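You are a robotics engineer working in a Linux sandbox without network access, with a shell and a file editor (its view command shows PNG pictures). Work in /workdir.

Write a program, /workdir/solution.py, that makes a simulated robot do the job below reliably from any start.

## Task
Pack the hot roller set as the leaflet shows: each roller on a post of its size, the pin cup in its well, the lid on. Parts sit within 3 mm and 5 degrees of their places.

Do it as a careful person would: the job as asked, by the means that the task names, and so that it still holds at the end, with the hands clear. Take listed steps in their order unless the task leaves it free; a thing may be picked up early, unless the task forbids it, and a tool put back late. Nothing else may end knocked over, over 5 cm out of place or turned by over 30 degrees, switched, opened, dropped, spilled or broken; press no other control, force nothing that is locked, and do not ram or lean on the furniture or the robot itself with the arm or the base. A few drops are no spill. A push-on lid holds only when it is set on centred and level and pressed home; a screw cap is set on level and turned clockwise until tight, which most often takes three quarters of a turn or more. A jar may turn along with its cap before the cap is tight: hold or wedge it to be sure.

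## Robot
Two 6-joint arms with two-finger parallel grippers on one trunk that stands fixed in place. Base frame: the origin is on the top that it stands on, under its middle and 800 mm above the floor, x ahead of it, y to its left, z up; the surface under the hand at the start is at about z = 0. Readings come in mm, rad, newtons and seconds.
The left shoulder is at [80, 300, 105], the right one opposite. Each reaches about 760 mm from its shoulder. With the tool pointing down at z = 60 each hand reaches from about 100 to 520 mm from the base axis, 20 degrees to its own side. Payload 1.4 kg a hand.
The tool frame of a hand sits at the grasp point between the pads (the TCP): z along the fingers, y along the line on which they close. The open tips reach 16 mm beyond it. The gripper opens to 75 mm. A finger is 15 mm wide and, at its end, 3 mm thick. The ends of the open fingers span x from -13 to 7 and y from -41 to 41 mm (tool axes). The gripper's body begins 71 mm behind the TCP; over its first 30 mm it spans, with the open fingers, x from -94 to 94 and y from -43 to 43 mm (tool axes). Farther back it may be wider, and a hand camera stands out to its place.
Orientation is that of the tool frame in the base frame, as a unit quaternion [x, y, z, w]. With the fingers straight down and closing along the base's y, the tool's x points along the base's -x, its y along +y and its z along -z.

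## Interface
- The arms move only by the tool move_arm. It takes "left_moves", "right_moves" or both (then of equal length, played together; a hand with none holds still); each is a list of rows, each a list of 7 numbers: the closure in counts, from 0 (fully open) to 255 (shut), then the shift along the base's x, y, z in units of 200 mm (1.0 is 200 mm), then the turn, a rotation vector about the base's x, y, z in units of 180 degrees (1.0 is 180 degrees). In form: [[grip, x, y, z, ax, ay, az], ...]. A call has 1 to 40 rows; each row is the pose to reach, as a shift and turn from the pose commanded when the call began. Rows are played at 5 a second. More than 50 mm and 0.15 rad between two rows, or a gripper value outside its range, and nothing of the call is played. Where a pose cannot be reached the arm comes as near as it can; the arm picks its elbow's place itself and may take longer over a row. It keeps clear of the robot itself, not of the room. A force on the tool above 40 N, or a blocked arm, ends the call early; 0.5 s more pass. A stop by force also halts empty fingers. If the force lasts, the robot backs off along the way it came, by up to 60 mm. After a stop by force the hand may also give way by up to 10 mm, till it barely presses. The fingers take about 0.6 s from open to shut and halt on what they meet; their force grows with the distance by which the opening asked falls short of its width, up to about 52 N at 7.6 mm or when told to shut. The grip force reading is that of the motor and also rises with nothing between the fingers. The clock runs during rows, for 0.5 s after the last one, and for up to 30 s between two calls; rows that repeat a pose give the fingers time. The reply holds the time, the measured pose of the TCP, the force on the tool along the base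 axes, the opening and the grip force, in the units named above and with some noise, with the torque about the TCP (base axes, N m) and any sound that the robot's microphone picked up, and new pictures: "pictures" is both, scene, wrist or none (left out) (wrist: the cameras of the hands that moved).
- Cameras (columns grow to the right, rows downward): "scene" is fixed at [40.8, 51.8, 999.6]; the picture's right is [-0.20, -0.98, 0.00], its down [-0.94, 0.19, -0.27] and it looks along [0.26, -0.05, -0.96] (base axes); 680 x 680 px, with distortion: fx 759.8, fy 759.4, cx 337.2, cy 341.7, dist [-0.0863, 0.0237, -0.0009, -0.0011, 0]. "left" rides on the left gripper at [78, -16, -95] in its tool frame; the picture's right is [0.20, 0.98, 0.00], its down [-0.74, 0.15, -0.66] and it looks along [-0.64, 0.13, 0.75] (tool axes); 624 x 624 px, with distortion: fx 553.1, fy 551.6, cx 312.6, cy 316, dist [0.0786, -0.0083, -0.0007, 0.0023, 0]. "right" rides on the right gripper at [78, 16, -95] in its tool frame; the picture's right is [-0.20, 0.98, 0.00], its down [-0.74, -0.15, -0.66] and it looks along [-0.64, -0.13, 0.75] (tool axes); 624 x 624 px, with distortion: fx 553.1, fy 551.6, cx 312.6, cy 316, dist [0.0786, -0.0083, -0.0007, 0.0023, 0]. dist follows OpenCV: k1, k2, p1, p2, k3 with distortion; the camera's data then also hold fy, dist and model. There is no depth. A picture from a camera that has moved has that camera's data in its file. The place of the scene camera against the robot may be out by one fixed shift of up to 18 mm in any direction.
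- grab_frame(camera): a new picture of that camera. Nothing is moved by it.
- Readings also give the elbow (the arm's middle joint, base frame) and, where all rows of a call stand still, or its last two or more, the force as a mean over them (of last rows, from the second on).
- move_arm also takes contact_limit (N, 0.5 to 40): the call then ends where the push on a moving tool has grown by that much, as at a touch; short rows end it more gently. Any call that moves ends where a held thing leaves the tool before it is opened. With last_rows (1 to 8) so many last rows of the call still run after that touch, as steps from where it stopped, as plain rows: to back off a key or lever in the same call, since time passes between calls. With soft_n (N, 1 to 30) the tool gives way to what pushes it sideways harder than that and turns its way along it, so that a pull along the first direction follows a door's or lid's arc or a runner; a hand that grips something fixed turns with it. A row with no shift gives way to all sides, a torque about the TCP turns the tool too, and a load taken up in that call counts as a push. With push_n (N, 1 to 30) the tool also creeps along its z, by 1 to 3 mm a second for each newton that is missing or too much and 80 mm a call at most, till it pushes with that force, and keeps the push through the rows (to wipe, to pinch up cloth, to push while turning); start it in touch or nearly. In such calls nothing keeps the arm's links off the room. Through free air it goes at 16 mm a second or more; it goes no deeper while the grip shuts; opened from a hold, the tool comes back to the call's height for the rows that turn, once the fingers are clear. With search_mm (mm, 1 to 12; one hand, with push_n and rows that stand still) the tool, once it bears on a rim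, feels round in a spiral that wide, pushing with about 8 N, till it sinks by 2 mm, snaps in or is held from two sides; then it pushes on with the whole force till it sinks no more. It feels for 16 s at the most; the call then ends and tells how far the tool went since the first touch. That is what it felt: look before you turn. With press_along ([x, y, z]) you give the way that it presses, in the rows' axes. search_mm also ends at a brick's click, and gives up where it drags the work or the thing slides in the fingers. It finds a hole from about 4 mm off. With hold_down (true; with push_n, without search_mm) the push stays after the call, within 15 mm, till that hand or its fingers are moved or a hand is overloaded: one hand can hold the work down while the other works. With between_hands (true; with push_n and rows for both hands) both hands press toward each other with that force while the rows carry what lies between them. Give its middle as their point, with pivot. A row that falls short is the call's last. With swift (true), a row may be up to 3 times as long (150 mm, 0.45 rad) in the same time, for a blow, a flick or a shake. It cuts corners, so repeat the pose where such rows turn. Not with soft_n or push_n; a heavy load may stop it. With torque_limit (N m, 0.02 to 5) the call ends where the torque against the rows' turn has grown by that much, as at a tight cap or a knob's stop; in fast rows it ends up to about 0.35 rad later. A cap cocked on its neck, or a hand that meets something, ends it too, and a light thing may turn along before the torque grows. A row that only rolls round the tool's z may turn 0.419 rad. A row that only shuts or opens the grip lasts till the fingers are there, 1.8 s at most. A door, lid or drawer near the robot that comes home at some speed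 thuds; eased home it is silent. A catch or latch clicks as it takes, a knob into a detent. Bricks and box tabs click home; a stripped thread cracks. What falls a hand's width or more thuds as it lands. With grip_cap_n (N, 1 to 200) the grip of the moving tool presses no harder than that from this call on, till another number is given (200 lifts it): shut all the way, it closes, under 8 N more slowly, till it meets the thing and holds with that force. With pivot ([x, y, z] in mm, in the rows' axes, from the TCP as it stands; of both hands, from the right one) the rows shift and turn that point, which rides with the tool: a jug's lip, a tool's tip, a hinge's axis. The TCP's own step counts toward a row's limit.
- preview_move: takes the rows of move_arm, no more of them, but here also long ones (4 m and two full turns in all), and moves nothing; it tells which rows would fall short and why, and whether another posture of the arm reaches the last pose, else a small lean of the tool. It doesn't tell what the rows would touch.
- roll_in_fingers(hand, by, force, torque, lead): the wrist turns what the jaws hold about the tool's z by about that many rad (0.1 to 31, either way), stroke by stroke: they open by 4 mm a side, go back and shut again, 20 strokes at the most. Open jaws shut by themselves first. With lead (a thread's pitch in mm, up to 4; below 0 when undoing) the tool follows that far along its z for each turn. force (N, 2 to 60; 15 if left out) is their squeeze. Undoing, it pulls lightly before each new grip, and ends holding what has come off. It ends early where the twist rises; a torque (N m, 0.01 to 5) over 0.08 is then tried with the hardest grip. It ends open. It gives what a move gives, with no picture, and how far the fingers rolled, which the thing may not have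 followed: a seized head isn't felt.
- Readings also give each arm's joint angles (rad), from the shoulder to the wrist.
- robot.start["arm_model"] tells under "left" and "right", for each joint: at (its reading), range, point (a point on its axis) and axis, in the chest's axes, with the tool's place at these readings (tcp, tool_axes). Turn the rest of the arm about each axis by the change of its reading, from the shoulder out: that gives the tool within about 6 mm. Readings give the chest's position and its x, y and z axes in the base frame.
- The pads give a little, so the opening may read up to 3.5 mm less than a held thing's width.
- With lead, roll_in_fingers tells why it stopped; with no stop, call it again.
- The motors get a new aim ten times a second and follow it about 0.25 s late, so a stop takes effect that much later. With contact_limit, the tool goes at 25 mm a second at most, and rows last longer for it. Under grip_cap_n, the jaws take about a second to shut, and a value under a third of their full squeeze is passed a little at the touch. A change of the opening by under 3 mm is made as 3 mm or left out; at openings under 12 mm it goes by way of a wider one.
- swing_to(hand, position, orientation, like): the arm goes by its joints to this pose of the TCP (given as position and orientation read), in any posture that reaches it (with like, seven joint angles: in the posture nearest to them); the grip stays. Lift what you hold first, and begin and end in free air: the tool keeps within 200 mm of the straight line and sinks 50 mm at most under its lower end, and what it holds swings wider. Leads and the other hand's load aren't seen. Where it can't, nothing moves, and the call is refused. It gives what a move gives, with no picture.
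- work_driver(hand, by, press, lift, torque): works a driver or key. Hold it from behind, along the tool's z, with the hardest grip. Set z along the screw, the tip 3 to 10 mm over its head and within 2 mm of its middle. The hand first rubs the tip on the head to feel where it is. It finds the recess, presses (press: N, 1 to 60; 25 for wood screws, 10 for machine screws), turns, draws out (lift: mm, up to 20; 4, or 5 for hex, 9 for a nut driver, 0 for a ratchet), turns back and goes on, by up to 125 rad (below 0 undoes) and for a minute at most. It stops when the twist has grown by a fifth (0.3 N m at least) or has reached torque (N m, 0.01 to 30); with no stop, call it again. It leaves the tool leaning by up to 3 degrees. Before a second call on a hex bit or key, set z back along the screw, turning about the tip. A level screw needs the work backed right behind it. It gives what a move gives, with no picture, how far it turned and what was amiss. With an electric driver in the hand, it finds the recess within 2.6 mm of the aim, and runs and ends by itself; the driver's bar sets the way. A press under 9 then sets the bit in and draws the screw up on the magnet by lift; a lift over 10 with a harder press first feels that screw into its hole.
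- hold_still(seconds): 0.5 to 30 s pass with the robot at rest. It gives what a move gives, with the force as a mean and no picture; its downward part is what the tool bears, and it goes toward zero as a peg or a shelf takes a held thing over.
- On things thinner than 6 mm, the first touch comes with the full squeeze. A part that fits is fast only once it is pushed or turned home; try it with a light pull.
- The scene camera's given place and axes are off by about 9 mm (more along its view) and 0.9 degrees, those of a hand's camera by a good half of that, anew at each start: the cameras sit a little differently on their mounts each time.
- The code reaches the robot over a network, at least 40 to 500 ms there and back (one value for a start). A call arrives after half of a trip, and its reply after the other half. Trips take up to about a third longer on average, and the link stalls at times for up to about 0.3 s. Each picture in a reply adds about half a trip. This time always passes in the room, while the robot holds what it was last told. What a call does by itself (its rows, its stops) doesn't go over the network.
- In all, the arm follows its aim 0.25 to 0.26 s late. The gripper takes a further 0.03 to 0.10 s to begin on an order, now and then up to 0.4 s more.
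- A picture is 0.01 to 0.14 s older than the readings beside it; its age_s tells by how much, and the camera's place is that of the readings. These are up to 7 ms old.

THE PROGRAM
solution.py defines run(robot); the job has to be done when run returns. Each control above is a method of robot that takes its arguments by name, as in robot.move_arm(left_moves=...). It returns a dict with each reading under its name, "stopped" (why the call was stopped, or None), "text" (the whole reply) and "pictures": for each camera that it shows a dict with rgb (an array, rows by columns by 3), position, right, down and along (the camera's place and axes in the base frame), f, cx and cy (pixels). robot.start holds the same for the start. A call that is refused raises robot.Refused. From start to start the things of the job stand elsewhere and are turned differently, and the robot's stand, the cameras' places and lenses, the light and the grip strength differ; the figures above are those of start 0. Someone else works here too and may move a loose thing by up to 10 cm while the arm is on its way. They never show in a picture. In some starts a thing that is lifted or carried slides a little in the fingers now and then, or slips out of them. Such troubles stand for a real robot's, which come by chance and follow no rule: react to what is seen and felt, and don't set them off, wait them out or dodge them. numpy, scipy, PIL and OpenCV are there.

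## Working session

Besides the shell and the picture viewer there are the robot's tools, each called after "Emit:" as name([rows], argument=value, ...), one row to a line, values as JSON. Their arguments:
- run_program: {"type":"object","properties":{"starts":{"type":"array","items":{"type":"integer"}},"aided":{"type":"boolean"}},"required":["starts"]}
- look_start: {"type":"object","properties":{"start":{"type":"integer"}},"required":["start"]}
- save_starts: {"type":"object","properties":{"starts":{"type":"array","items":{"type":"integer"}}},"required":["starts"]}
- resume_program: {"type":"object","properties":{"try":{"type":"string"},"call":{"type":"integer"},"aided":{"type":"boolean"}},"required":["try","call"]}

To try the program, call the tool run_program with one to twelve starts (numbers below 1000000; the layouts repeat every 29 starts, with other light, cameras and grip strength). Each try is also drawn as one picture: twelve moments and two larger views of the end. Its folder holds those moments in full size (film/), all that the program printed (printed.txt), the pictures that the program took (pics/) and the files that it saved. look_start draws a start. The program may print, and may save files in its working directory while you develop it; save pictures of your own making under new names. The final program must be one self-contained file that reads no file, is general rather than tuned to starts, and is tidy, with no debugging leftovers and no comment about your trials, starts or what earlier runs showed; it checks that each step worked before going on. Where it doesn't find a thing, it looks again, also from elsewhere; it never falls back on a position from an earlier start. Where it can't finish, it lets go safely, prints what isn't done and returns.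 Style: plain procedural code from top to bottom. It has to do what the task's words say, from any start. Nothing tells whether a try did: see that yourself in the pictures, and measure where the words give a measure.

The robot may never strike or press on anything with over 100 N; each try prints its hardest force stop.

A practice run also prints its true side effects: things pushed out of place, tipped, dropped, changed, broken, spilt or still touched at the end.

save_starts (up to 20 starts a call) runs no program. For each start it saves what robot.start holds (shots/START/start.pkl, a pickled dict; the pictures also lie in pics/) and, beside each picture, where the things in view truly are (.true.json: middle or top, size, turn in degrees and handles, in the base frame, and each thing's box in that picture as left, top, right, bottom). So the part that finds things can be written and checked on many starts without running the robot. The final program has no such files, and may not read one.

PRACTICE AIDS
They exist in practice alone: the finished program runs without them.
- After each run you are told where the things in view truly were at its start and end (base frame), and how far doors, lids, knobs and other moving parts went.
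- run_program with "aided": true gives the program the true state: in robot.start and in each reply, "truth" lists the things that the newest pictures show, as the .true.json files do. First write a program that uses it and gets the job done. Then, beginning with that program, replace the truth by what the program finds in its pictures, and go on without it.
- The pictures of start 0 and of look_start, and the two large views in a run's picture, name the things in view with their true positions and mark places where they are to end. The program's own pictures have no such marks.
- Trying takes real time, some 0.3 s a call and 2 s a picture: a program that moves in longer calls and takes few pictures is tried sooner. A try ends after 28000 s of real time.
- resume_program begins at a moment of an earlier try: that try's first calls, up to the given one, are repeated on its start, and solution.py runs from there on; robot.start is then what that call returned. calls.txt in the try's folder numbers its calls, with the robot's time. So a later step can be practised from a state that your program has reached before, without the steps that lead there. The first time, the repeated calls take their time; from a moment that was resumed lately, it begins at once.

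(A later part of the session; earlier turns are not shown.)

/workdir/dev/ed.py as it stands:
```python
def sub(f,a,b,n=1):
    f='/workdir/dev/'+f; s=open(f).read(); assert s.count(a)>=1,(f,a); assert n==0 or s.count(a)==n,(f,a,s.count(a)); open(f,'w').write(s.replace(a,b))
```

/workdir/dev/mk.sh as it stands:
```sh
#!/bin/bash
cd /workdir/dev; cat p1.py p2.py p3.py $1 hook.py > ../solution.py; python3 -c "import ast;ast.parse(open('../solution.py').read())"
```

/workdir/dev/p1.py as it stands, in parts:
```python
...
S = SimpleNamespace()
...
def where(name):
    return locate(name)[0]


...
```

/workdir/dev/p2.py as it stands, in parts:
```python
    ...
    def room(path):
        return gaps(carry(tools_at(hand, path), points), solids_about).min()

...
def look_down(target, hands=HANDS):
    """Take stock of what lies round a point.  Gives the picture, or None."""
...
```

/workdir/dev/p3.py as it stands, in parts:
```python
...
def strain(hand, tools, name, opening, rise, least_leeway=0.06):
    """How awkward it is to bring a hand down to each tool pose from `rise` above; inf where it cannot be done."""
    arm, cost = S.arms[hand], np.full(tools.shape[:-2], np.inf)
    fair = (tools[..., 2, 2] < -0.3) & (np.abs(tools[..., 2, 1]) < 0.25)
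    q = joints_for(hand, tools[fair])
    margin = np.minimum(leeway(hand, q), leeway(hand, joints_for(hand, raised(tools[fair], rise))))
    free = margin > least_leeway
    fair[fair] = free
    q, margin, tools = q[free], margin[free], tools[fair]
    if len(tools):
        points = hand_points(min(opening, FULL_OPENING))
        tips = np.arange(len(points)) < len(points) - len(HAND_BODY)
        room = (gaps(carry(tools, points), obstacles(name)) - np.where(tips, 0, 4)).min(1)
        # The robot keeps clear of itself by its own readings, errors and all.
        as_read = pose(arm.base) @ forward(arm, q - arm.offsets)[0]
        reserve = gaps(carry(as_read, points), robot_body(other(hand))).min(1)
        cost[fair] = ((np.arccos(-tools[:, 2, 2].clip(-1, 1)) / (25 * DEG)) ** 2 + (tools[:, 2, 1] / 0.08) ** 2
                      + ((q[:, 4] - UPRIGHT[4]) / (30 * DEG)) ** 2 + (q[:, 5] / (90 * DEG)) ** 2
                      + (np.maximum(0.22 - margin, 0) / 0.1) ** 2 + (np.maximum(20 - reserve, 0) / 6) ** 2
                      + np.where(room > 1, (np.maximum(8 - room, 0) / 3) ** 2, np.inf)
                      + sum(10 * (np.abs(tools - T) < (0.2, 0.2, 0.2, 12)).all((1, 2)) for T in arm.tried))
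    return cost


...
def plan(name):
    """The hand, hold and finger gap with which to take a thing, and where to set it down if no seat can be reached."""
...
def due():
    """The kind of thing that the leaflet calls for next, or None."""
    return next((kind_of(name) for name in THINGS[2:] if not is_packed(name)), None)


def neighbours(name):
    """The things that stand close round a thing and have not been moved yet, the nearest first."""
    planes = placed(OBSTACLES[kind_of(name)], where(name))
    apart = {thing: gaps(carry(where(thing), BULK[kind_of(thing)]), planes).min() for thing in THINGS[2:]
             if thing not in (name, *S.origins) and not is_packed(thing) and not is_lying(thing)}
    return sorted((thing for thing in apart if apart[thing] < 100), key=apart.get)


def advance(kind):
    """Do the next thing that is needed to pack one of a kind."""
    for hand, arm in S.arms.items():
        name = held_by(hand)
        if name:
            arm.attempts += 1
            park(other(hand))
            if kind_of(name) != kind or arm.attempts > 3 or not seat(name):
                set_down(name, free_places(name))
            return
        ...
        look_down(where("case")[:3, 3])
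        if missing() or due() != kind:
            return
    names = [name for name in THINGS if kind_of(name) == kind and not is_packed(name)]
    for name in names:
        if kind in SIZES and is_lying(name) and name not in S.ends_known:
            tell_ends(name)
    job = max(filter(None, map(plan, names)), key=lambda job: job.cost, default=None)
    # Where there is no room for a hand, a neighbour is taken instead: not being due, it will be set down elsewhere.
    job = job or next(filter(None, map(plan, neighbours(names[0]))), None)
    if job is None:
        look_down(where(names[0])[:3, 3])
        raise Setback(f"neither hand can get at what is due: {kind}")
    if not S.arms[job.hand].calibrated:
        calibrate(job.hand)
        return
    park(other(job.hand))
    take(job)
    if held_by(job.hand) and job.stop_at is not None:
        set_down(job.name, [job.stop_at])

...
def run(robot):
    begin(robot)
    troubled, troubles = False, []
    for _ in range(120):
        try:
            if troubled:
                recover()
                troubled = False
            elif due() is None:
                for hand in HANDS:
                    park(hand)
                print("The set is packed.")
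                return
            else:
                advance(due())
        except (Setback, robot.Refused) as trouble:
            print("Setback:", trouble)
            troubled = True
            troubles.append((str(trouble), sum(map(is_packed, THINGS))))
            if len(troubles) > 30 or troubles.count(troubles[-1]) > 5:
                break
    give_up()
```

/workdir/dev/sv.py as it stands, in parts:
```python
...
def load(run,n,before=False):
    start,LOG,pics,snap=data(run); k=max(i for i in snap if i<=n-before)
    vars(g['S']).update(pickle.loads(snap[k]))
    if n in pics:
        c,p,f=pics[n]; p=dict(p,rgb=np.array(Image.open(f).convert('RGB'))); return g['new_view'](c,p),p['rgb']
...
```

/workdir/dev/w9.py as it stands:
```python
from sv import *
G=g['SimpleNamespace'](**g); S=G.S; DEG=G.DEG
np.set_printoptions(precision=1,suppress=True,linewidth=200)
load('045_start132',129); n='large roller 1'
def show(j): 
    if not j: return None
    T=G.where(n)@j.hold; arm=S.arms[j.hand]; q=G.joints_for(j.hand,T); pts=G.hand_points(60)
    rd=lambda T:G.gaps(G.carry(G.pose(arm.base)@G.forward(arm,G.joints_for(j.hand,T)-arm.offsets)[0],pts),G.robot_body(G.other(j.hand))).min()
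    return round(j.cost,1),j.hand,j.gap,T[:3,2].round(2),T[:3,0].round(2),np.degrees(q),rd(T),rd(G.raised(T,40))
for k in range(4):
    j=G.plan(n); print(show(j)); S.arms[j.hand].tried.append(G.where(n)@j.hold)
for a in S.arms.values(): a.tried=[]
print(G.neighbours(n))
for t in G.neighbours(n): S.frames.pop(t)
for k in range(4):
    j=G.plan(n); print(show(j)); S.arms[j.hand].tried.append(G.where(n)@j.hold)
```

```bash
cd /workdir/dev; sed -n 1,330p p1.py
```

```text
"""Pack the hot roller set: each roller on a post of its size, the pin cup in its well, the lid on.

One Kalman filter holds the errors of both arms, the places of the cameras and the poses of all
things.  Each picture corrects it through the things' edges, and each move is planned from it.
Lengths are in mm, angles in rad, poses are 4 x 4 matrices.
"""
from types import SimpleNamespace

import cv2
import numpy as np
from scipy.spatial import ConvexHull
from scipy.spatial.transform import Rotation

DEG = np.pi / 180
UP = np.array([0.0, 0, 1])
HANDS = ("left", "right")
SIZES = ("large", "medium", "small")
ROLLERS = [f"{size} roller {n}" for size in SIZES for n in (1, 2, 3)]
THINGS = ["case", "mat", *ROLLERS, "cup", "lid"]

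# The part of the table that the arms can work on.
TABLE_X, TABLE_Y, TABLE_MIDDLE = (-60, 450), (-540, 540), np.array([280.0, 0, 0])

# The set.  A thing's frame lies in the middle of its foot, with z up.
MAT_HALF, MAT_HEIGHT = (149.3, 394.4), 5.0
PLATE_HALF, PLATE_TOP = (78.35, 118.4), 43.8
POST_TOP, WELL_Y, WELL_TOP, LID_SEAT = 94.0, -84.5, 55.6, 36.1
POST_X = {"large": 44.0, "medium": -4.0, "small": -46.0}
POST_Y = (85.0, 30.0, -25.0)
POST_RADIUS = {"large": 9.0, "medium": 7.0, "small": 5.0}
FLANGE_RADIUS = {"large": 18.0, "medium": 14.5, "small": 11.0}
BODY_RADIUS = {size: radius - 0.92 for size, radius in FLANGE_RADIUS.items()}
DISC_RADIUS = {"large": 9.85, "medium": 8.0, "small": 6.0}
ROLLER_HEIGHT = 62.0
CUP_HALF, CUP_HEIGHT = (33.8, 16.8), 39.7
LID_HALF, LID_HEIGHT = (121.5, 81.2), 79.6
HANDLE_HALF, HANDLE_FOOT, HANDLE_TOP = (35.0, 8.95), 90.7, 106.0
PURPLE, PINK, TEAL, SALMON, WHITE, DULL, TINTED, DARK, LIGHT = range(9)
ROLLER_COLOUR = {"large": PURPLE, "medium": PINK, "small": TEAL}

# The arms.  Per joint: friction's dead band, scatter of a move, backlash, and bending under the arm's weight.
JOINTS = [0, 1, 3, 4, 5, 6]
UPRIGHT = np.array([0, 0, 90, 90, 90, 0]) * DEG
DEAD_BAND = np.array([0.2, 0.63, 0.5, 0.34, 0.34, 0.28]) * DEG
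SCATTER = np.array([0.2, 0.25, 0.32, 0.24, 0.23, 0.18]) * DEG
BACKLASH = np.array([0.16, 0.03, 0.01, 0.03, 0.07, 0.05]) * DEG
BENDING = np.array([0, 0.0009, 0.0015, 0.003, 0, 0])
FULL_OPENING = 75.0

S = SimpleNamespace()


class Setback(Exception):
    """A step did not work out."""


# ---------------------------------------------------------------------------- poses

def unit(v):
    return v / np.maximum(np.linalg.norm(v, axis=-1, keepdims=True), 1e-9)


def pose(position=(0, 0, 0), turn=(0, 0, 0)):
    """Poses from positions and rotation vectors; either may be a batch."""
    position, turn = np.broadcast_arrays(np.asarray(position, float), np.asarray(turn, float))
    T = np.zeros(position.shape[:-1] + (4, 4))
    T[..., :3, :3] = Rotation.from_rotvec(turn.reshape(-1, 3).copy()).as_matrix().reshape(turn.shape + (3,))
    T[..., :3, 3], T[..., 3, 3] = position, 1
    return T


def about(axis, angle):
    """Turns about the x, y or z axis."""
    return pose(turn=np.multiply.outer(angle, np.eye(3)["xyz".index(axis)]))


def from_twist(twist):
    return pose(twist[..., :3], twist[..., 3:])


def to_twist(T):
    return np.r_[T[:3, 3], Rotation.from_matrix(T[:3, :3]).as_rotvec()]


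def inverse(T):
    return np.linalg.inv(T)


def carry(T, points):
    """Points moved by a pose or by each of a batch of poses."""
    return points @ np.swapaxes(T[..., :3, :3], -1, -2) + T[..., None, :3, 3]


def adjoint(T):
    R = T[:3, :3]
    return np.block([[R, np.cross(T[:3, 3], R.T).T], [np.zeros((3, 3)), R]])


def from_axes(position, axes):
    return pose(position, Rotation.from_matrix(np.array(axes, float).T).as_rotvec())


# ---------------------------------------------------------------------------- arm kinematics

def forward(arm, q):
    """Tool pose, joint axes and points on them, seen from the arm's base; q may be a batch."""
    T, axes, points = pose(np.zeros(np.shape(q)[:-1] + (3,))), [], []
    for axis, point, angle in zip(arm.axes, arm.points, np.moveaxis(q - arm.at, -1, 0)):
        axes.append(T[..., :3, :3] @ axis)
        points.append(T[..., :3, :3] @ point + T[..., :3, 3])
        T = T @ pose(point, np.multiply.outer(angle, axis)) @ pose(-point)
    return T @ arm.tool, np.array(axes), np.array(points)


def new_arm(model, chest):
    """An arm's model, restated for the posture in which its axes lie along the base's."""
    points = np.array(model["point"], float)[JOINTS] + chest
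    base = points[0] * (1, 1, 0)
    arm = SimpleNamespace(base=base, points=points - base, axes=unit(np.array(model["axis"], float)[JOINTS]),
                          at=np.array(model["at"])[JOINTS], limits=np.array(model["range"])[JOINTS],
                          tool=from_axes(model["tcp"] + chest - base, model["tool_axes"]),
                          offsets=np.zeros(6), lash=np.zeros(6), sag=np.zeros(6), q=None, aim=None,
                          width=FULL_OPENING, opening=FULL_OPENING, parked=None,
                          fingers_seen=False, calibrated=False, tried=[], attempts=0)
    arm.tool, arm.axes, arm.points = forward(arm, UPRIGHT)
    arm.at = UPRIGHT
    return arm


def backward(arm, T):
    """Joint angles for a batch of tool poses, elbow up; NaN where out of reach."""
    shoulder, elbow, wrist = (complex(p[0], p[2]) for p in arm.points[1:4])
    centre = np.array([arm.points[5, 0], 0, arm.points[4, 2]])
    moved = T @ inverse(arm.tool)
    target = carry(moved, centre[None])[..., 0, :]
    yaw = np.arctan2(target[..., 1], target[..., 0])
    M = about("z", -yaw) @ moved
    pitch = np.arctan2(M[..., 0, 2], M[..., 2, 2])
    lean = -np.arcsin(np.clip(M[..., 1, 2], -1, 1))
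    roll = np.arctan2(M[..., 1, 0], M[..., 1, 1])
    upper, fore = elbow - shoulder, wrist - elbow
    reach = (np.hypot(target[..., 0], target[..., 1]) + 1j * target[..., 2] - shoulder
             - (complex(centre[0], centre[2]) - wrist) * np.exp(-1j * pitch))
    cosine = (abs(reach) ** 2 - abs(upper) ** 2 - abs(fore) ** 2) / (2 * abs(upper) * abs(fore))
    bend = np.arccos(np.clip(cosine, -1, 1)) - np.angle(upper / fore)
    lift = np.angle((upper + fore * np.exp(-1j * bend)) / reach)
    signs = np.sign([arm.axes[0, 2], 1, 1, 1, arm.axes[4, 0], arm.axes[5, 2]])
    q = UPRIGHT + signs * np.stack([yaw, lift, bend, pitch - lift - bend, lean, roll], -1)
    return np.where(np.abs(cosine)[..., None] < 1, q, np.nan)


def true_joints(arm, q):
    """Where the joints stand when they read q."""
    tool, _, p = forward(arm, q)
    weights = (((p[1] + p[2]) / 2, 0.012, 2), ((p[2] + p[3]) / 2, 0.009, 3), (p[4], 0.005, 4),
               (carry(tool, np.array([[-30, 0, -110]]))[0], 0.009, 6))
    radial = unit(p[3] * (1, 1, 0))
    torque = sum(weight * ((centre - p) @ radial) * (np.arange(6) < last) for centre, weight, last in weights)
    return q + arm.offsets + BENDING * torque - arm.lash


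# ---------------------------------------------------------------------------- the filter

def kind_of(name):
    return name.split()[0]


def slot(name):
    first = 6 * S.slots.index(name)
    return slice(first, first + 6)


def loosen(name, shift, turn, axes=np.eye(4)):
    """Add doubt to a frame's pose, along and about axes that are given in that frame."""
    root = adjoint(axes) * np.r_[np.broadcast_to(shift, 3), np.broadcast_to(turn, 3)]
    root[5] *= kind_of(name) not in SIZES
    S.cov[slot(name), slot(name)] += root @ root.T


def set_frame(name, parent, T, shift, turn):
    """Begin a frame anew at the pose T on its parent, with this much doubt."""
    S.frames[name] = SimpleNamespace(parent=parent, pose=T)
    S.cov[slot(name), :] = S.cov[:, slot(name)] = 0
    loosen(name, shift, turn)


def locate(name):
    """A frame's pose in the room, and how its twist depends on the filter's errors."""
    if name is None:
        return np.eye(4), np.zeros((6, len(S.cov)))
    frame = S.frames[name]
    T, slope = locate(frame.parent)
    if name in HANDS:
        arm = S.arms[name]
        tool, axes, points = forward(arm, true_joints(arm, arm.q))
        slope[:, slot(name + " joints")] += adjoint(T) @ np.hstack([np.cross(points, axes), axes]).T
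        T = T @ tool
    T = T @ frame.pose
    slope[:, slot(name)] += adjoint(T)
    return T, slope


def where(name):
    return locate(name)[0]


def relation(camera, name):
    """A frame's pose as a camera should see it, and its slope in the frame's own axes."""
    (C, camera_slope), (T, slope) = locate(camera), locate(name)
    return inverse(C) @ T, adjoint(inverse(T)) @ (slope - camera_slope)


def correct(camera, name, match):
    """Take a fitted pose into the filter."""
    applied = np.zeros(len(S.cov))
    for _ in range(3):
        expected, slope = relation(camera, name)
        gain = S.cov @ slope.T @ np.linalg.inv(np.eye(6) + match.weight @ slope @ S.cov @ slope.T)
        gap = to_twist(inverse(match.pose) @ expected) - slope @ applied
        step = gain @ (match.pull - match.weight @ gap) - applied
        applied += step
        for key, frame in S.frames.items():
            frame.pose = frame.pose @ from_twist(step[slot(key)])
        for hand, arm in S.arms.items():
            arm.offsets = arm.offsets + step[slot(hand + " joints")]
    S.cov -= gain @ match.weight @ slope @ S.cov
    S.cov = (S.cov + S.cov.T) / 2


def take_readings(reply):
    for hand, arm in S.arms.items():
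        q = np.array(reply[hand + "_joint angles"])[JOINTS]
        change = np.zeros(6) if arm.q is None else q - arm.q
        arm.lash = np.clip(arm.lash + change, -BACKLASH, BACKLASH)
        arm.q, arm.width = q, reply[hand + "_gripper_width"]
        if np.abs(change).max() > 0.0015:
            drift = DEG * np.sqrt(0.02 ** 2 + 0.08 ** 2 * np.linalg.norm(change))
            loosen(hand + " joints", drift, drift)


def picture_pose(picture):
    return from_axes(picture["position"], [picture["right"], picture["down"], picture["along"]])


def doubt_arm(hand, share):
    loosen(hand + " base", share * np.array([12, 6, 5]), share * DEG)
    loosen(hand + " joints", share * 0.8 * DEG, share * np.array([3.2, 2.2, 2.2]) * DEG)


def begin(robot):
    """Set the filter up from the first readings."""
    start = robot.start
    S.robot, S.frames, S.rng = robot, {}, np.random.default_rng(0)
    S.focus, S.origins, S.ends_known = TABLE_MIDDLE, {}, set()
    S.dazzled = [hand for hand in HANDS if glare(start["pictures"][hand]).mean() > 0.4]
    S.slots = [hand + part for hand in HANDS for part in ("", " base", " joints", " camera")]
    S.slots += ["scene camera", *THINGS]
    S.cov = np.zeros((6 * len(S.slots),) * 2)
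    chest = np.array(start["chest position"], float)
    S.arms = {hand: new_arm(start["arm_model"][hand], chest) for hand in HANDS}
    take_readings(start)
    for hand, arm in S.arms.items():
        arm.aim = arm.q
        mount = inverse(pose(arm.base) @ forward(arm, arm.q)[0]) @ picture_pose(start["pictures"][hand])
        set_frame(hand + " base", None, pose(arm.base), 0, 0)
        set_frame(hand, hand + " base", np.eye(4), 3, 0.7 * DEG)
        set_frame(hand + " camera", hand, mount, (3.5, 3.5, 7), 0.4 * DEG)
        doubt_arm(hand, 1.0)
    set_frame("scene camera", None, picture_pose(start["pictures"]["scene"]), (9, 9, 14), 0.8 * DEG)
    for hand in HANDS:
        see_fingers(new_view(hand, start["pictures"][hand]), hand)


# ---------------------------------------------------------------------------- shapes

def line(a, b, count, stripe=0):
    """Edge samples: point, direction, and whether it is a bright stripe rather than a step."""
    a, b = np.array(a, float), np.array(b, float)
    along = (np.arange(count)[:, None] + 0.5) / count
    return np.c_[a + (b - a) * along, np.tile([*unit(b - a), stripe], (count, 1))]


def ring(x, y, z, radius, count):
    a = (np.arange(count) + 0.5) * 2 * np.pi / count
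    return np.c_[x + radius * np.cos(a), y + radius * np.sin(a), z + 0 * a, -np.sin(a), np.cos(a), 0 * a, 0 * a]


def flanks(x, y, low, high, eye, count):
    """The two outlines of an upright cone between the (height, radius) pairs low and high."""
    (z0, r0), (z1, r1) = low, high
    towards = complex(eye[0] - x, eye[1] - y)
    cosine = (r0 + (r1 - r0) * (eye[2] - z0) / (z1 - z0)) / max(abs(towards), 1e-6)
    if abs(cosine) >= 1:
        return []
    angles = np.angle(towards) + np.arccos(cosine) * np.array([1, -1])
    return [line((x + r0 * c, y + r0 * s, z0), (x + r1 * c, y + r1 * s, z1), count)
            for c, s in zip(np.cos(angles), np.sin(angles))]


def box_edges(centre, half, spacing, rounding=0.0, eye=None, faces=(1, -1, 0)):
    """Edges round the top (1), round the foot (-1) and at the corners (0); rounded ones only as outlines."""
    X, Y, Z = np.eye(3)
    pairs = [(side, up * Z) for up in faces if up for side in (X, -X, Y, -Y)]
    pairs += [(a, b) for a in (X, -X) for b in (Y, -Y) if 0 in faces]
    edges = []
    for first, second in pairs:
        middle = centre + (first + second) * (np.array(half) - rounding)
        along = np.cross(first, second) * (np.array(half) - rounding - 1)
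        if rounding:
            a, b = (eye - middle) @ first - rounding, (eye - middle) @ second - rounding
            if a * b >= 0:
                continue
            middle = middle + rounding * unit(abs(b) * first + abs(a) * second)
        edges.append(line(middle - along, middle + along, int(2 * np.linalg.norm(along) / spacing) + 1))
    return edges


def rim(y, z, half, spacing):
    return box_edges((0, y, z), (*half, 0), spacing, faces=(1,))


def outline(name, eye):
    """Samples of the edges that a thing, or a hand's fingers, can show to an eye."""
    kind = kind_of(name)
    if kind in SIZES:
        flange, body = FLANGE_RADIUS[kind], BODY_RADIUS[kind]
        edges = [ring(0, 0, z, radius, 22) for z, radius in (
            (62.1, DISC_RADIUS[kind]), (62, flange - 1.15), (61.1, flange), (58, flange), (6.35, body),
            (4.15, flange), (0.2, flange))]
        edges += flanks(0, 0, (7, body), (56, body), eye, 16)
```

```bash
cd /workdir/dev; export OMP_NUM_THREADS=1 OPENBLAS_NUM_THREADS=1; python3 - <<'E'
from ed import sub
sub('p3.py',"(np.maximum(20 - reserve, 0) / 6) ** 2","(np.maximum(20 - reserve, 0) / 3) ** 2")
sub('p3.py','''def advance(kind):
''','''def cost_alone(name):
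    """What the plan for a thing would cost with its neighbours out of the way."""
    frames, near = S.frames, neighbours(name)
    S.frames = {key: frame for key, frame in frames.items() if key not in near}
    job, S.frames = plan(name), frames
    return job.cost if job else np.inf


def advance(kind):
''')
sub('p3.py','''    # Where there is no room for a hand, a neighbour is taken instead: not being due, it will be set down elsewhere.
    job = job or next(filter(None, map(plan, neighbours(names[0]))), None)
''','''    name, cost = (job.name, job.cost) if job else (names[0], np.inf)
    if cost > 15 and cost_alone(name) < cost - 12:
        # A neighbour leaves too little room.  It is taken first, and set down elsewhere unless it is due.
        job = next(filter(None, map(plan, neighbours(name))), job)
''')
sub('p3.py','''        look_down(where(names[0])[:3, 3])
''','''        look_down(where(name)[:3, 3])
''')
sub('p3.py',"if len(troubles) > 30 or troubles.count(troubles[-1]) > 5:","if len(troubles) > 40 or troubles.count(troubles[-1]) > 8:")
E
./mk.sh; cat >> w9.py <<'E'
load('045_start132',129)
print(G.plan(n).cost, G.cost_alone(n))
E
python3 w9.py 2>&1 | tail -20; sed -n 1,200p mock.py | head -150
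```

```text
(np.float64(34.8), 'right', 4, array([-0.1,  0.6, -0.8]), array([ 0.1, -0.8, -0.6]), array([ 80.2, -15.4, 150.3,   7.3,  77.3, -14.2]), np.float32(0.34272385), np.float32(11.762375))
(np.float64(44.8), 'right', 4, array([-0.1,  0.6, -0.8]), array([ 0.1, -0.8, -0.6]), array([ 80.2, -15.4, 150.3,   7.3,  77.3, -14.2]), np.float32(0.34272385), np.float32(11.762375))
(np.float64(54.8), 'right', 4, array([-0.1,  0.6, -0.8]), array([ 0.1, -0.8, -0.6]), array([ 80.2, -15.4, 150.3,   7.3,  77.3, -14.2]), np.float32(0.34272385), np.float32(11.762375))
(np.float64(63.4), 'left', 4, array([-0. ,  0.2, -1. ]), array([-0.2,  1. ,  0.2]), array([86.9, 30.1, 92. , 67.6, 87.9,  6.3]), np.float32(-4.229454), np.float32(6.516674))
['medium roller 3', 'cup']
(np.float64(34.8), 'right', 4, array([-0.1,  0.6, -0.8]), array([ 0.1, -0.8, -0.6]), array([ 80.2, -15.4, 150.3,   7.3,  77.3, -14.2]), np.float32(0.34272385), np.float32(11.762375))
(np.float64(37.0), 'right', 9, array([-0.5, -0.1, -0.9]), array([-0.8, -0.1,  0.5]), array([ 65.8,  29.9, 104.6,  64. ,  64.6,  52.7]), np.float32(25.20409), np.float32(35.457966))
(np.float64(42.0), 'left', 9, array([-0.5, -0.1, -0.9]), array([-0.8, -0.1,  0.5]), array([ 65.7,  19.5, 116.9,  52. ,  60.2,  73.2]), np.float32(11.465565), np.float32(22.623928))
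(np.float64(44.8), 'right', 4, array([-0.1,  0.6, -0.8]), array([ 0.1, -0.8, -0.6]), array([ 80.2, -15.4, 150.3,   7.3,  77.3, -14.2]), np.float32(0.34272385), np.float32(11.762375))
34.821190865518304 34.821190865518304
"""kinematic mock: python3 mock.py [-v] [-d dropchance] [-m] starts..."""
import sys,pickle,json,glob,copy,io,contextlib,os
os.environ['OMP_NUM_THREADS']=os.environ['OPENBLAS_NUM_THREADS']='1'
import numpy as np
args=sys.argv[1:]; V='-v' in args; MOVE='-m' in args; DROP=float(args[args.index('-d')+1]) if '-d' in args else 0
if '-d' in args: del args[args.index('-d'):args.index('-d')+2]
def one(i):
    g={'__name__':'sol'}; src=''.join(open(f'/workdir/dev/p{k}.py').read() for k in (1,2,3)); exec(src,g); exec(open('/workdir/dev/tu.py').read(),g)
    G=g['SimpleNamespace'](**g); S=G.S; rng=np.random.default_rng(i); pose,inv,DEG,kind_of=G.pose,G.inverse,G.DEG,G.kind_of
    s=pickle.load(open(f'/workdir/shots/{i%29}/start.pkl','rb')); tr=json.load(open(glob.glob(f"/workdir/shots/{i%29}/pics/*scene.true.json")[0]))['things']
    W=G.truth_poses(tr); W['lid']=W['case']@pose((0,-265,0),(0,0,0))
    for n in G.ROLLERS:
        if n not in W: W[n]=pose((111,34,0),(0,0,8*DEG+i//29*np.pi))@G.stances('medium')[1][0]
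    held={h:None for h in G.HANDS}; st=dict(calls=0,hits=[],drops=0,moved=not MOVE)
    def tool(h,q=None):
        a=S.arms[h]; return pose(a.base)@G.forward(a,Q[h] if q is None else q)[0]
    def true(n):
        for h,x in held.items():
            if x and x[0]==n: return tool(h)@x[1]
        return W[n]
    _sf=g['see_fingers']; g['see_fingers']=lambda *a:0; G.begin(G.SimpleNamespace(start=s)); g['see_fingers']=_sf; M={k:f.pose.copy() for k,f in S.frames.items()}
    def cam(c): c=c.split()[0]; return M['scene camera'] if c=='scene' else tool(c)@M[c+' camera']
    def solids(*wo): return {n:G.placed(G.OBSTACLES[kind_of(n)],true(n)) for n in W if n not in wo and n!='mat'}
    def scatter(n,centre,r,lying):
        k=kind_of(n)
        for _ in range(200):
            p=np.r_[centre[:2]+rng.uniform(-r,r,2),0]; p[2]=5*((abs(p[0]-303)<149)&(abs(p[1]-W['mat'][1,3])<394))
            T=pose(p,(0,0,rng.uniform(0,6.3) if k!='lid' else rng.normal(0,.2)))@G.stances(k)[int(lying and k in G.SIZES)][0]
            if 60<p[0]<430 and G.gaps(G.carry(T,G.BULK[k]),np.concatenate(list(solids(n).values())+[[G.column(70,0,99,*a.base[:2]) for a in S.arms.values()]])).min()>3: W[n]=T; return
            r+=1
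    g['true_joints']=lambda arm,q:q+arm.offsets; g['BACKLASH']=np.zeros(6); g['DEAD_BAND']=np.zeros(6)
    def view(c,p=None):
        p=s['pictures'][c]; return G.SimpleNamespace(camera=c+' camera',size=np.array(p['rgb'].shape[1::-1]),focal=(p['f'],p['f']),centre=(p['cx'],p['cy']),distortion=[0]*4,dazzled=c in S.dazzled)
    g['new_view']=view
    def fit(v,name):
        if name in G.HANDS: return G.SimpleNamespace(pose=G.relation(v.camera,name)[0],weight=np.zeros((6,6)),pull=np.zeros(6),count=99,support=1,weakest=1,colour=1)
        exp,slope=G.relation(v.camera,name); sp=slope@S.cov@slope.T; k=kind_of(name)
        if len(G.in_sight(v,name,exp,G.blockers(v,name),edges=True))<25: return None
        for n in W:
            if kind_of(n)==k:
                for sym in ([np.eye(4)] if k in('case',) else [np.eye(4),G.about('z',np.pi)]):
                    seen=inv(cam(v.camera))@true(n)@sym
                    if k in G.SIZES: D=inv(seen)@exp; seen=seen@G.about('z',np.arctan2(D[1,0]-D[0,1],D[0,0]+D[1,1]))
                    e=G.to_twist(inv(exp)@seen)
                    if e@np.linalg.solve(sp+np.diag([1,1,1,4e-4,4e-4,4e-4]),e)<16:
                        return G.SimpleNamespace(pose=seen,weight=np.diag([4,4,4,1e4,1e4,1e4*(k not in G.SIZES)]),pull=np.zeros(6),count=99,support=.9,weakest=.9,colour=.9)
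        return G.SimpleNamespace(pose=exp,weight=np.zeros((6,6)),pull=np.zeros(6),count=99,support=.2,weakest=.1,colour=0)
    g['fit']=fit; g['tell_ends']=lambda n:(S.ends_known.add(n))
    g['guesses']=lambda v,k:[G.where(v.camera)@inv(cam(v.camera))@W[n] for n in W if kind_of(n)==k and W[n][2,3]<30 and (abs(G.project(v,(inv(cam(v.camera))@W[n])[:3,3])-v.size/2)<.45*v.size).all() and not any(x and x[0]==n for x in held.values())]
    Q={h:np.array(s[h+'_joint angles'])[G.JOINTS] for h in G.HANDS}; WID={h:75. for h in G.HANDS}; CMD={}
    def reply(stop=None):
        r=dict(stopped=stop,text='',time_s=0,pictures={})
        for h in G.HANDS: r[h+'_joint angles']=np.insert(Q[h],2,0); r[h+'_gripper_width']=WID[h]; r[h+'_force']=[0,0,0]
        return r
    class R:
        start=s; Refused=RuntimeError
        def grab_frame(_,camera): return dict(text="",pictures={camera:{}})
        def preview_move(_,**a): return dict(text='every row is in reach',pictures={})
        def move_arm(_,**a):
            st['calls']+=1; h='left' if 'left_moves' in a else 'right'; rows=np.array(a[h+'_moves']); arm=S.arms[h]
            first=CMD.get(h,G.forward(arm,Q[h])[0]); assert 1<=len(rows)<=40,len(rows); assert np.isfinite(rows).all(); assert (rows[:,0]>=0).all() and (rows[:,0]<=255).all()
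            Ts=pose(first[:3,3]+200*rows[:,1:4],np.pi*rows[:,4:])@pose((0,0,0),G.to_twist(first)[3:]); prev=first
            for T in Ts:
                d=G.to_twist(inv(prev)@T); prev=T
                if np.linalg.norm(d[:3])>50 or np.linalg.norm(d[3:])>.15: raise RuntimeError('row too long %s'%d)
            want=75*(1-rows[0,0]/255)
            if want<WID[h] and not held[h]:
                for n in W:
                    k=kind_of(n)
                    if k not in('case','mat') and want<G.grip_width(n,inv(W[n])@tool(h)):
                        B=G.carry(inv(tool(h))@W[n],G.BULK[k] if k!='lid' else np.array([[0,0,99.]]))
                        if (np.hypot(B[:,0],B[:,2])<22).any() and abs(B[:,1].mean())<8: held[h]=(n,inv(tool(h))@W[n])
            if held[h] and want>G.grip_width(held[h][0],inv(held[h][1])):
                n=held[h][0]; T=true(n); held[h]=None; W[n]=T
                for seat in G.seats(kind_of(n)):
                    m=(inv(W['case']@seat)@T)[:3,3]
                    if np.linalg.norm(m)<6: W[n]=T@pose(-m*(0,0,1))
            WID[h]=G.grip_width(held[h][0],inv(held[h][1])) if held[h] else want
            for T in Ts:
                q=G.backward(arm,T); q=q+2*np.pi*np.round((Q[h]-q)/2/np.pi)
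                if not G.leeway(h,q)>-0.04: st['hits'].append(('limit',st['calls'],h,np.degrees(q).round().tolist()))
                Q[h]=np.where(np.isfinite(q),q,Q[h]); CMD[h]=T; n=held[h] and held[h][0]
                pts=G.carry(tool(h),G.hand_points(WID[h]))
                if n: pts2=G.carry(true(n),G.BULK[kind_of(n)])
                for o,pl in solids(n).items():
                    if G.gaps(pts,pl).min()<-2 and not (n=='lid'): st['hits'].append(('hand',st['calls'],o))
                    if n and o!='case' and n!='lid' and G.gaps(pts2,pl).min()<-1: st['hits'].append((n,st['calls'],o))
                if pts[:,2].min()<0: st['hits'].append(('table',st['calls']))
                if n and n!='lid' and true(n)[2,3]>60 and rng.random()<DROP:
                    p=true(n)[:3,3]; held[h]=None; scatter(n,p,60,True); st['drops']+=1; WID[h]=0; CMD.pop(h); return reply('left the tool')
                if not st['moved'] and not n and st['calls']>8:
                    for o in W:
                        if o not in('case','mat') and W[o][2,3]<20 and np.linalg.norm(W[o][:3,3]+(0,0,50)-tool(h)[:3,3])<70 and rng.random()<.1:
                            scatter(o,W[o][:3,3],70,False); st['moved']=True; break
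            return reply()
    exec(open('/workdir/dev/hook.py').read().replace("open('trace.txt', 'w')",f"open('/tmp/trace{i}.txt', 'w')").replace("; _pk.dump((_strip(robot.start), _LOG), open('log.pkl', 'wb'))","").replace("__import__('gzip')","#").replace("_SNAP[len(_LOG)] = _snap(); #","#"),g)
    out=io.StringIO()
    with contextlib.redirect_stdout(out): g['run'](R())
    pickle.dump({k:v for k,v in vars(S).items() if k!='robot'},open(f'/tmp/mock{i}.pkl','wb'))
    ok=sum(any(np.linalg.norm((inv(W['case']@x)@true(n))[:3,3])<3 for x in G.seats(kind_of(n))) for n in G.THINGS[2:])
    print(i,'OK' if ok==11 else f'FAIL{ok}','drops',st['drops'],'hits',len(st['hits']),st['hits'][:3],'|',out.getvalue().replace('\n','; ').replace('Setback: ','')[-300:],flush=True)
from multiprocessing import Pool
with Pool(1) as p: p.map(one,[int(a) for a in args if a[0]!='-'],1)
```

```bash
cd /workdir/dev; export OMP_NUM_THREADS=1 OPENBLAS_NUM_THREADS=1; cat hook.py | head -70; (python3 mock.py $(seq 0 28) > mock.log 2>&1 &) ; sleep 5; echo started
```

```text
# ---- development hook
import pickle as _pk, time as _tm, traceback as _tb
_LOG, _TR = [], []
np.set_printoptions(precision=1, suppress=True, linewidth=200)
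def _t(*a): _TR.append(f"[{len(_LOG)}] " + ' '.join(str(x) for x in a))
def _tw(T): v = to_twist(T); return np.r_[v[:3], np.degrees(v[3:])]
def _strip(r):
    d = {k: v for k, v in r.items() if k != 'pictures'}
    d['pictures'] = {c: {k: v for k, v in p.items() if k != 'rgb'} for c, p in (r.get('pictures') or {}).items()}
    return d
_SNAP = {}
def _snap(): return _pk.dumps({k: v for k, v in vars(S).items() if k != 'robot'})
class _Rob:
    def __init__(s, r): s.r = r; s.start = r.start; s.Refused = r.Refused
    def __getattr__(s, k):
        def f(**a):
            if k == 'grab_frame' or (_LOG and _LOG[-1][0] == 'grab_frame'): _SNAP[len(_LOG)] = _snap()
            r = getattr(s.r, k)(**a); _LOG.append((k, a, _strip(r)))
            if r.get('stopped'): _t('STOPPED', r['stopped'])
            for l in r['text'].split('\n'):
                if l and k != 'preview_move' and not l.startswith(('time_s', 'left_', 'right_', 'chest', 'taken', 'head pan')) and 'joints allow' not in l: _t('TEXT', l[:200])
            return r
        return f
def _wrap(name, show):
    f = globals()[name]
    def g(*a, **k):
        try: r = f(*a, **k)
        except Setback as e:
            if not getattr(e, 'told', 0): _t('SETBACK in', name, e); e.told = 1
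            raise
        show(r, *a, **k); return r
    globals()[name] = g
_FIT = []; _IN_STOCK = []
_ts = take_stock
def take_stock(*a, **k):
    _IN_STOCK.append(1); _ts(*a, **k); _IN_STOCK.clear()
_wrap('fit', lambda r, v, n: _FIT.append((n, r)))
def _m(n, m): return f"{n[0]}{n[-1]}:{m.count}/{m.support:.2f}/{m.weakest:.2f}/{-1 if m.colour is None else m.colour:.1f}".replace('0.', '.')
def _sh_look(v, cam, skip=None):
    _t('look', cam, 'ok', ' '.join(n[0] + n[-1] for n, s in v.shows.items() if s), 'BAD', ' '.join(_m(n, m) for n, m in dict(_FIT).items() if m and v.shows.get(n) is False))
_wrap('look', _sh_look)
def _sh_follow(r, v, n, *al):
    if al and n != 'case' and (r is False or not _IN_STOCK): _t('follow', n, r, _m(*_FIT[-1]) if _FIT[-1][1] else None, S.frames[n].parent, _tw(S.frames[n].pose) if S.frames[n].parent not in HANDS else _inhand(n))
def _inhand(n):
    T = S.frames[n].pose; z = T[:3, 2]
    return np.r_[T[:3, 3], np.degrees([np.arctan2(z[0], -z[2]), np.arcsin(z[1])]), np.degrees(np.arcsin(T[1, 0])) * (kind_of(n) not in SIZES)]
_wrap('follow', _sh_follow)
def _last(h):
    r = next(r for k, a, r in reversed(_LOG) if h + '_force' in r); return f"F{np.array(r[h + '_force'])} w{r[h + '_gripper_width']} t{r['time_s']}"
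def _err(h, g): T = where(h); return np.r_[T[:3, 3] - g[:3, 3], np.degrees(to_twist(inverse(g) @ T)[3:])]
_wrap('glide', lambda r, h, g, *a, **k: _t('  glide', 'PRESS' if k.get('pressing') else '', g[:3, 3], 'err', _err(h, g), _last(h)))
_wrap('travel', lambda r, h, g, *a, **k: _t('travel', h, g[:3, 3], 'err', _err(h, g), _last(h)))
def _sh_settle(r, h, g, tol, point=None, *a):
    p = g[:3, 3] if point is None else point
    _t('  settle', 'err', _tw(pose(-p) @ where(h) @ inverse(g) @ pose(p)), 'sag', np.degrees(S.arms[h].sag), _last(h))
_wrap('settle', _sh_settle)
_wrap('dip', lambda r, n, home, d: _t('  DIP', _tw(inverse(home) @ where(n)), _last(S.frames[n].parent)))
_wrap('grip', lambda r, h, *a, **k: _t('grip', a, _last(h)))
_wrap('plan', lambda j, n: _t('plan', n, None) if j is None else _t('plan', n, where(n)[:3, 3], j.hand, f'cost {j.cost:.1f} gap {j.gap} pitch {np.degrees(np.arccos(-j.hold[2, 2])):.0f}', None if j.stop_at is None else _tw(j.stop_at)))
_wrap('take_stock', lambda r, v, **k: _t('stock', v.camera, 'missing', ' '.join(n[0] + n[-1] for n in missing()), 'mat' in S.frames, 'packed', _np()))
def _np(): return sum(is_packed(n) for n in THINGS[2:])
_wrap('find', lambda r, v, names: names and any(n in S.frames for n in names) and _t('find', v.camera, ' '.join(f"{n[0]}{n[-1]}{where(n)[:3, 3].round().astype(int).tolist()}{'LYING' * int(where(n)[2, 2] < .5)}".replace(' ', '') for n in names if n in S.frames)))
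_wrap('tell_ends', lambda r, n: _t('ENDS', n, where(n)[:3, 2]))
_wrap('recover', lambda r: _t('RECOVERED'))
_wrap('get_bearings', lambda r: _t('SEARCHED'))
_wrap('look_over_case', lambda r, n: None)
_wrap('calibrate', lambda r, n: None)
_wrap('advance', lambda r, n: None)
started
```

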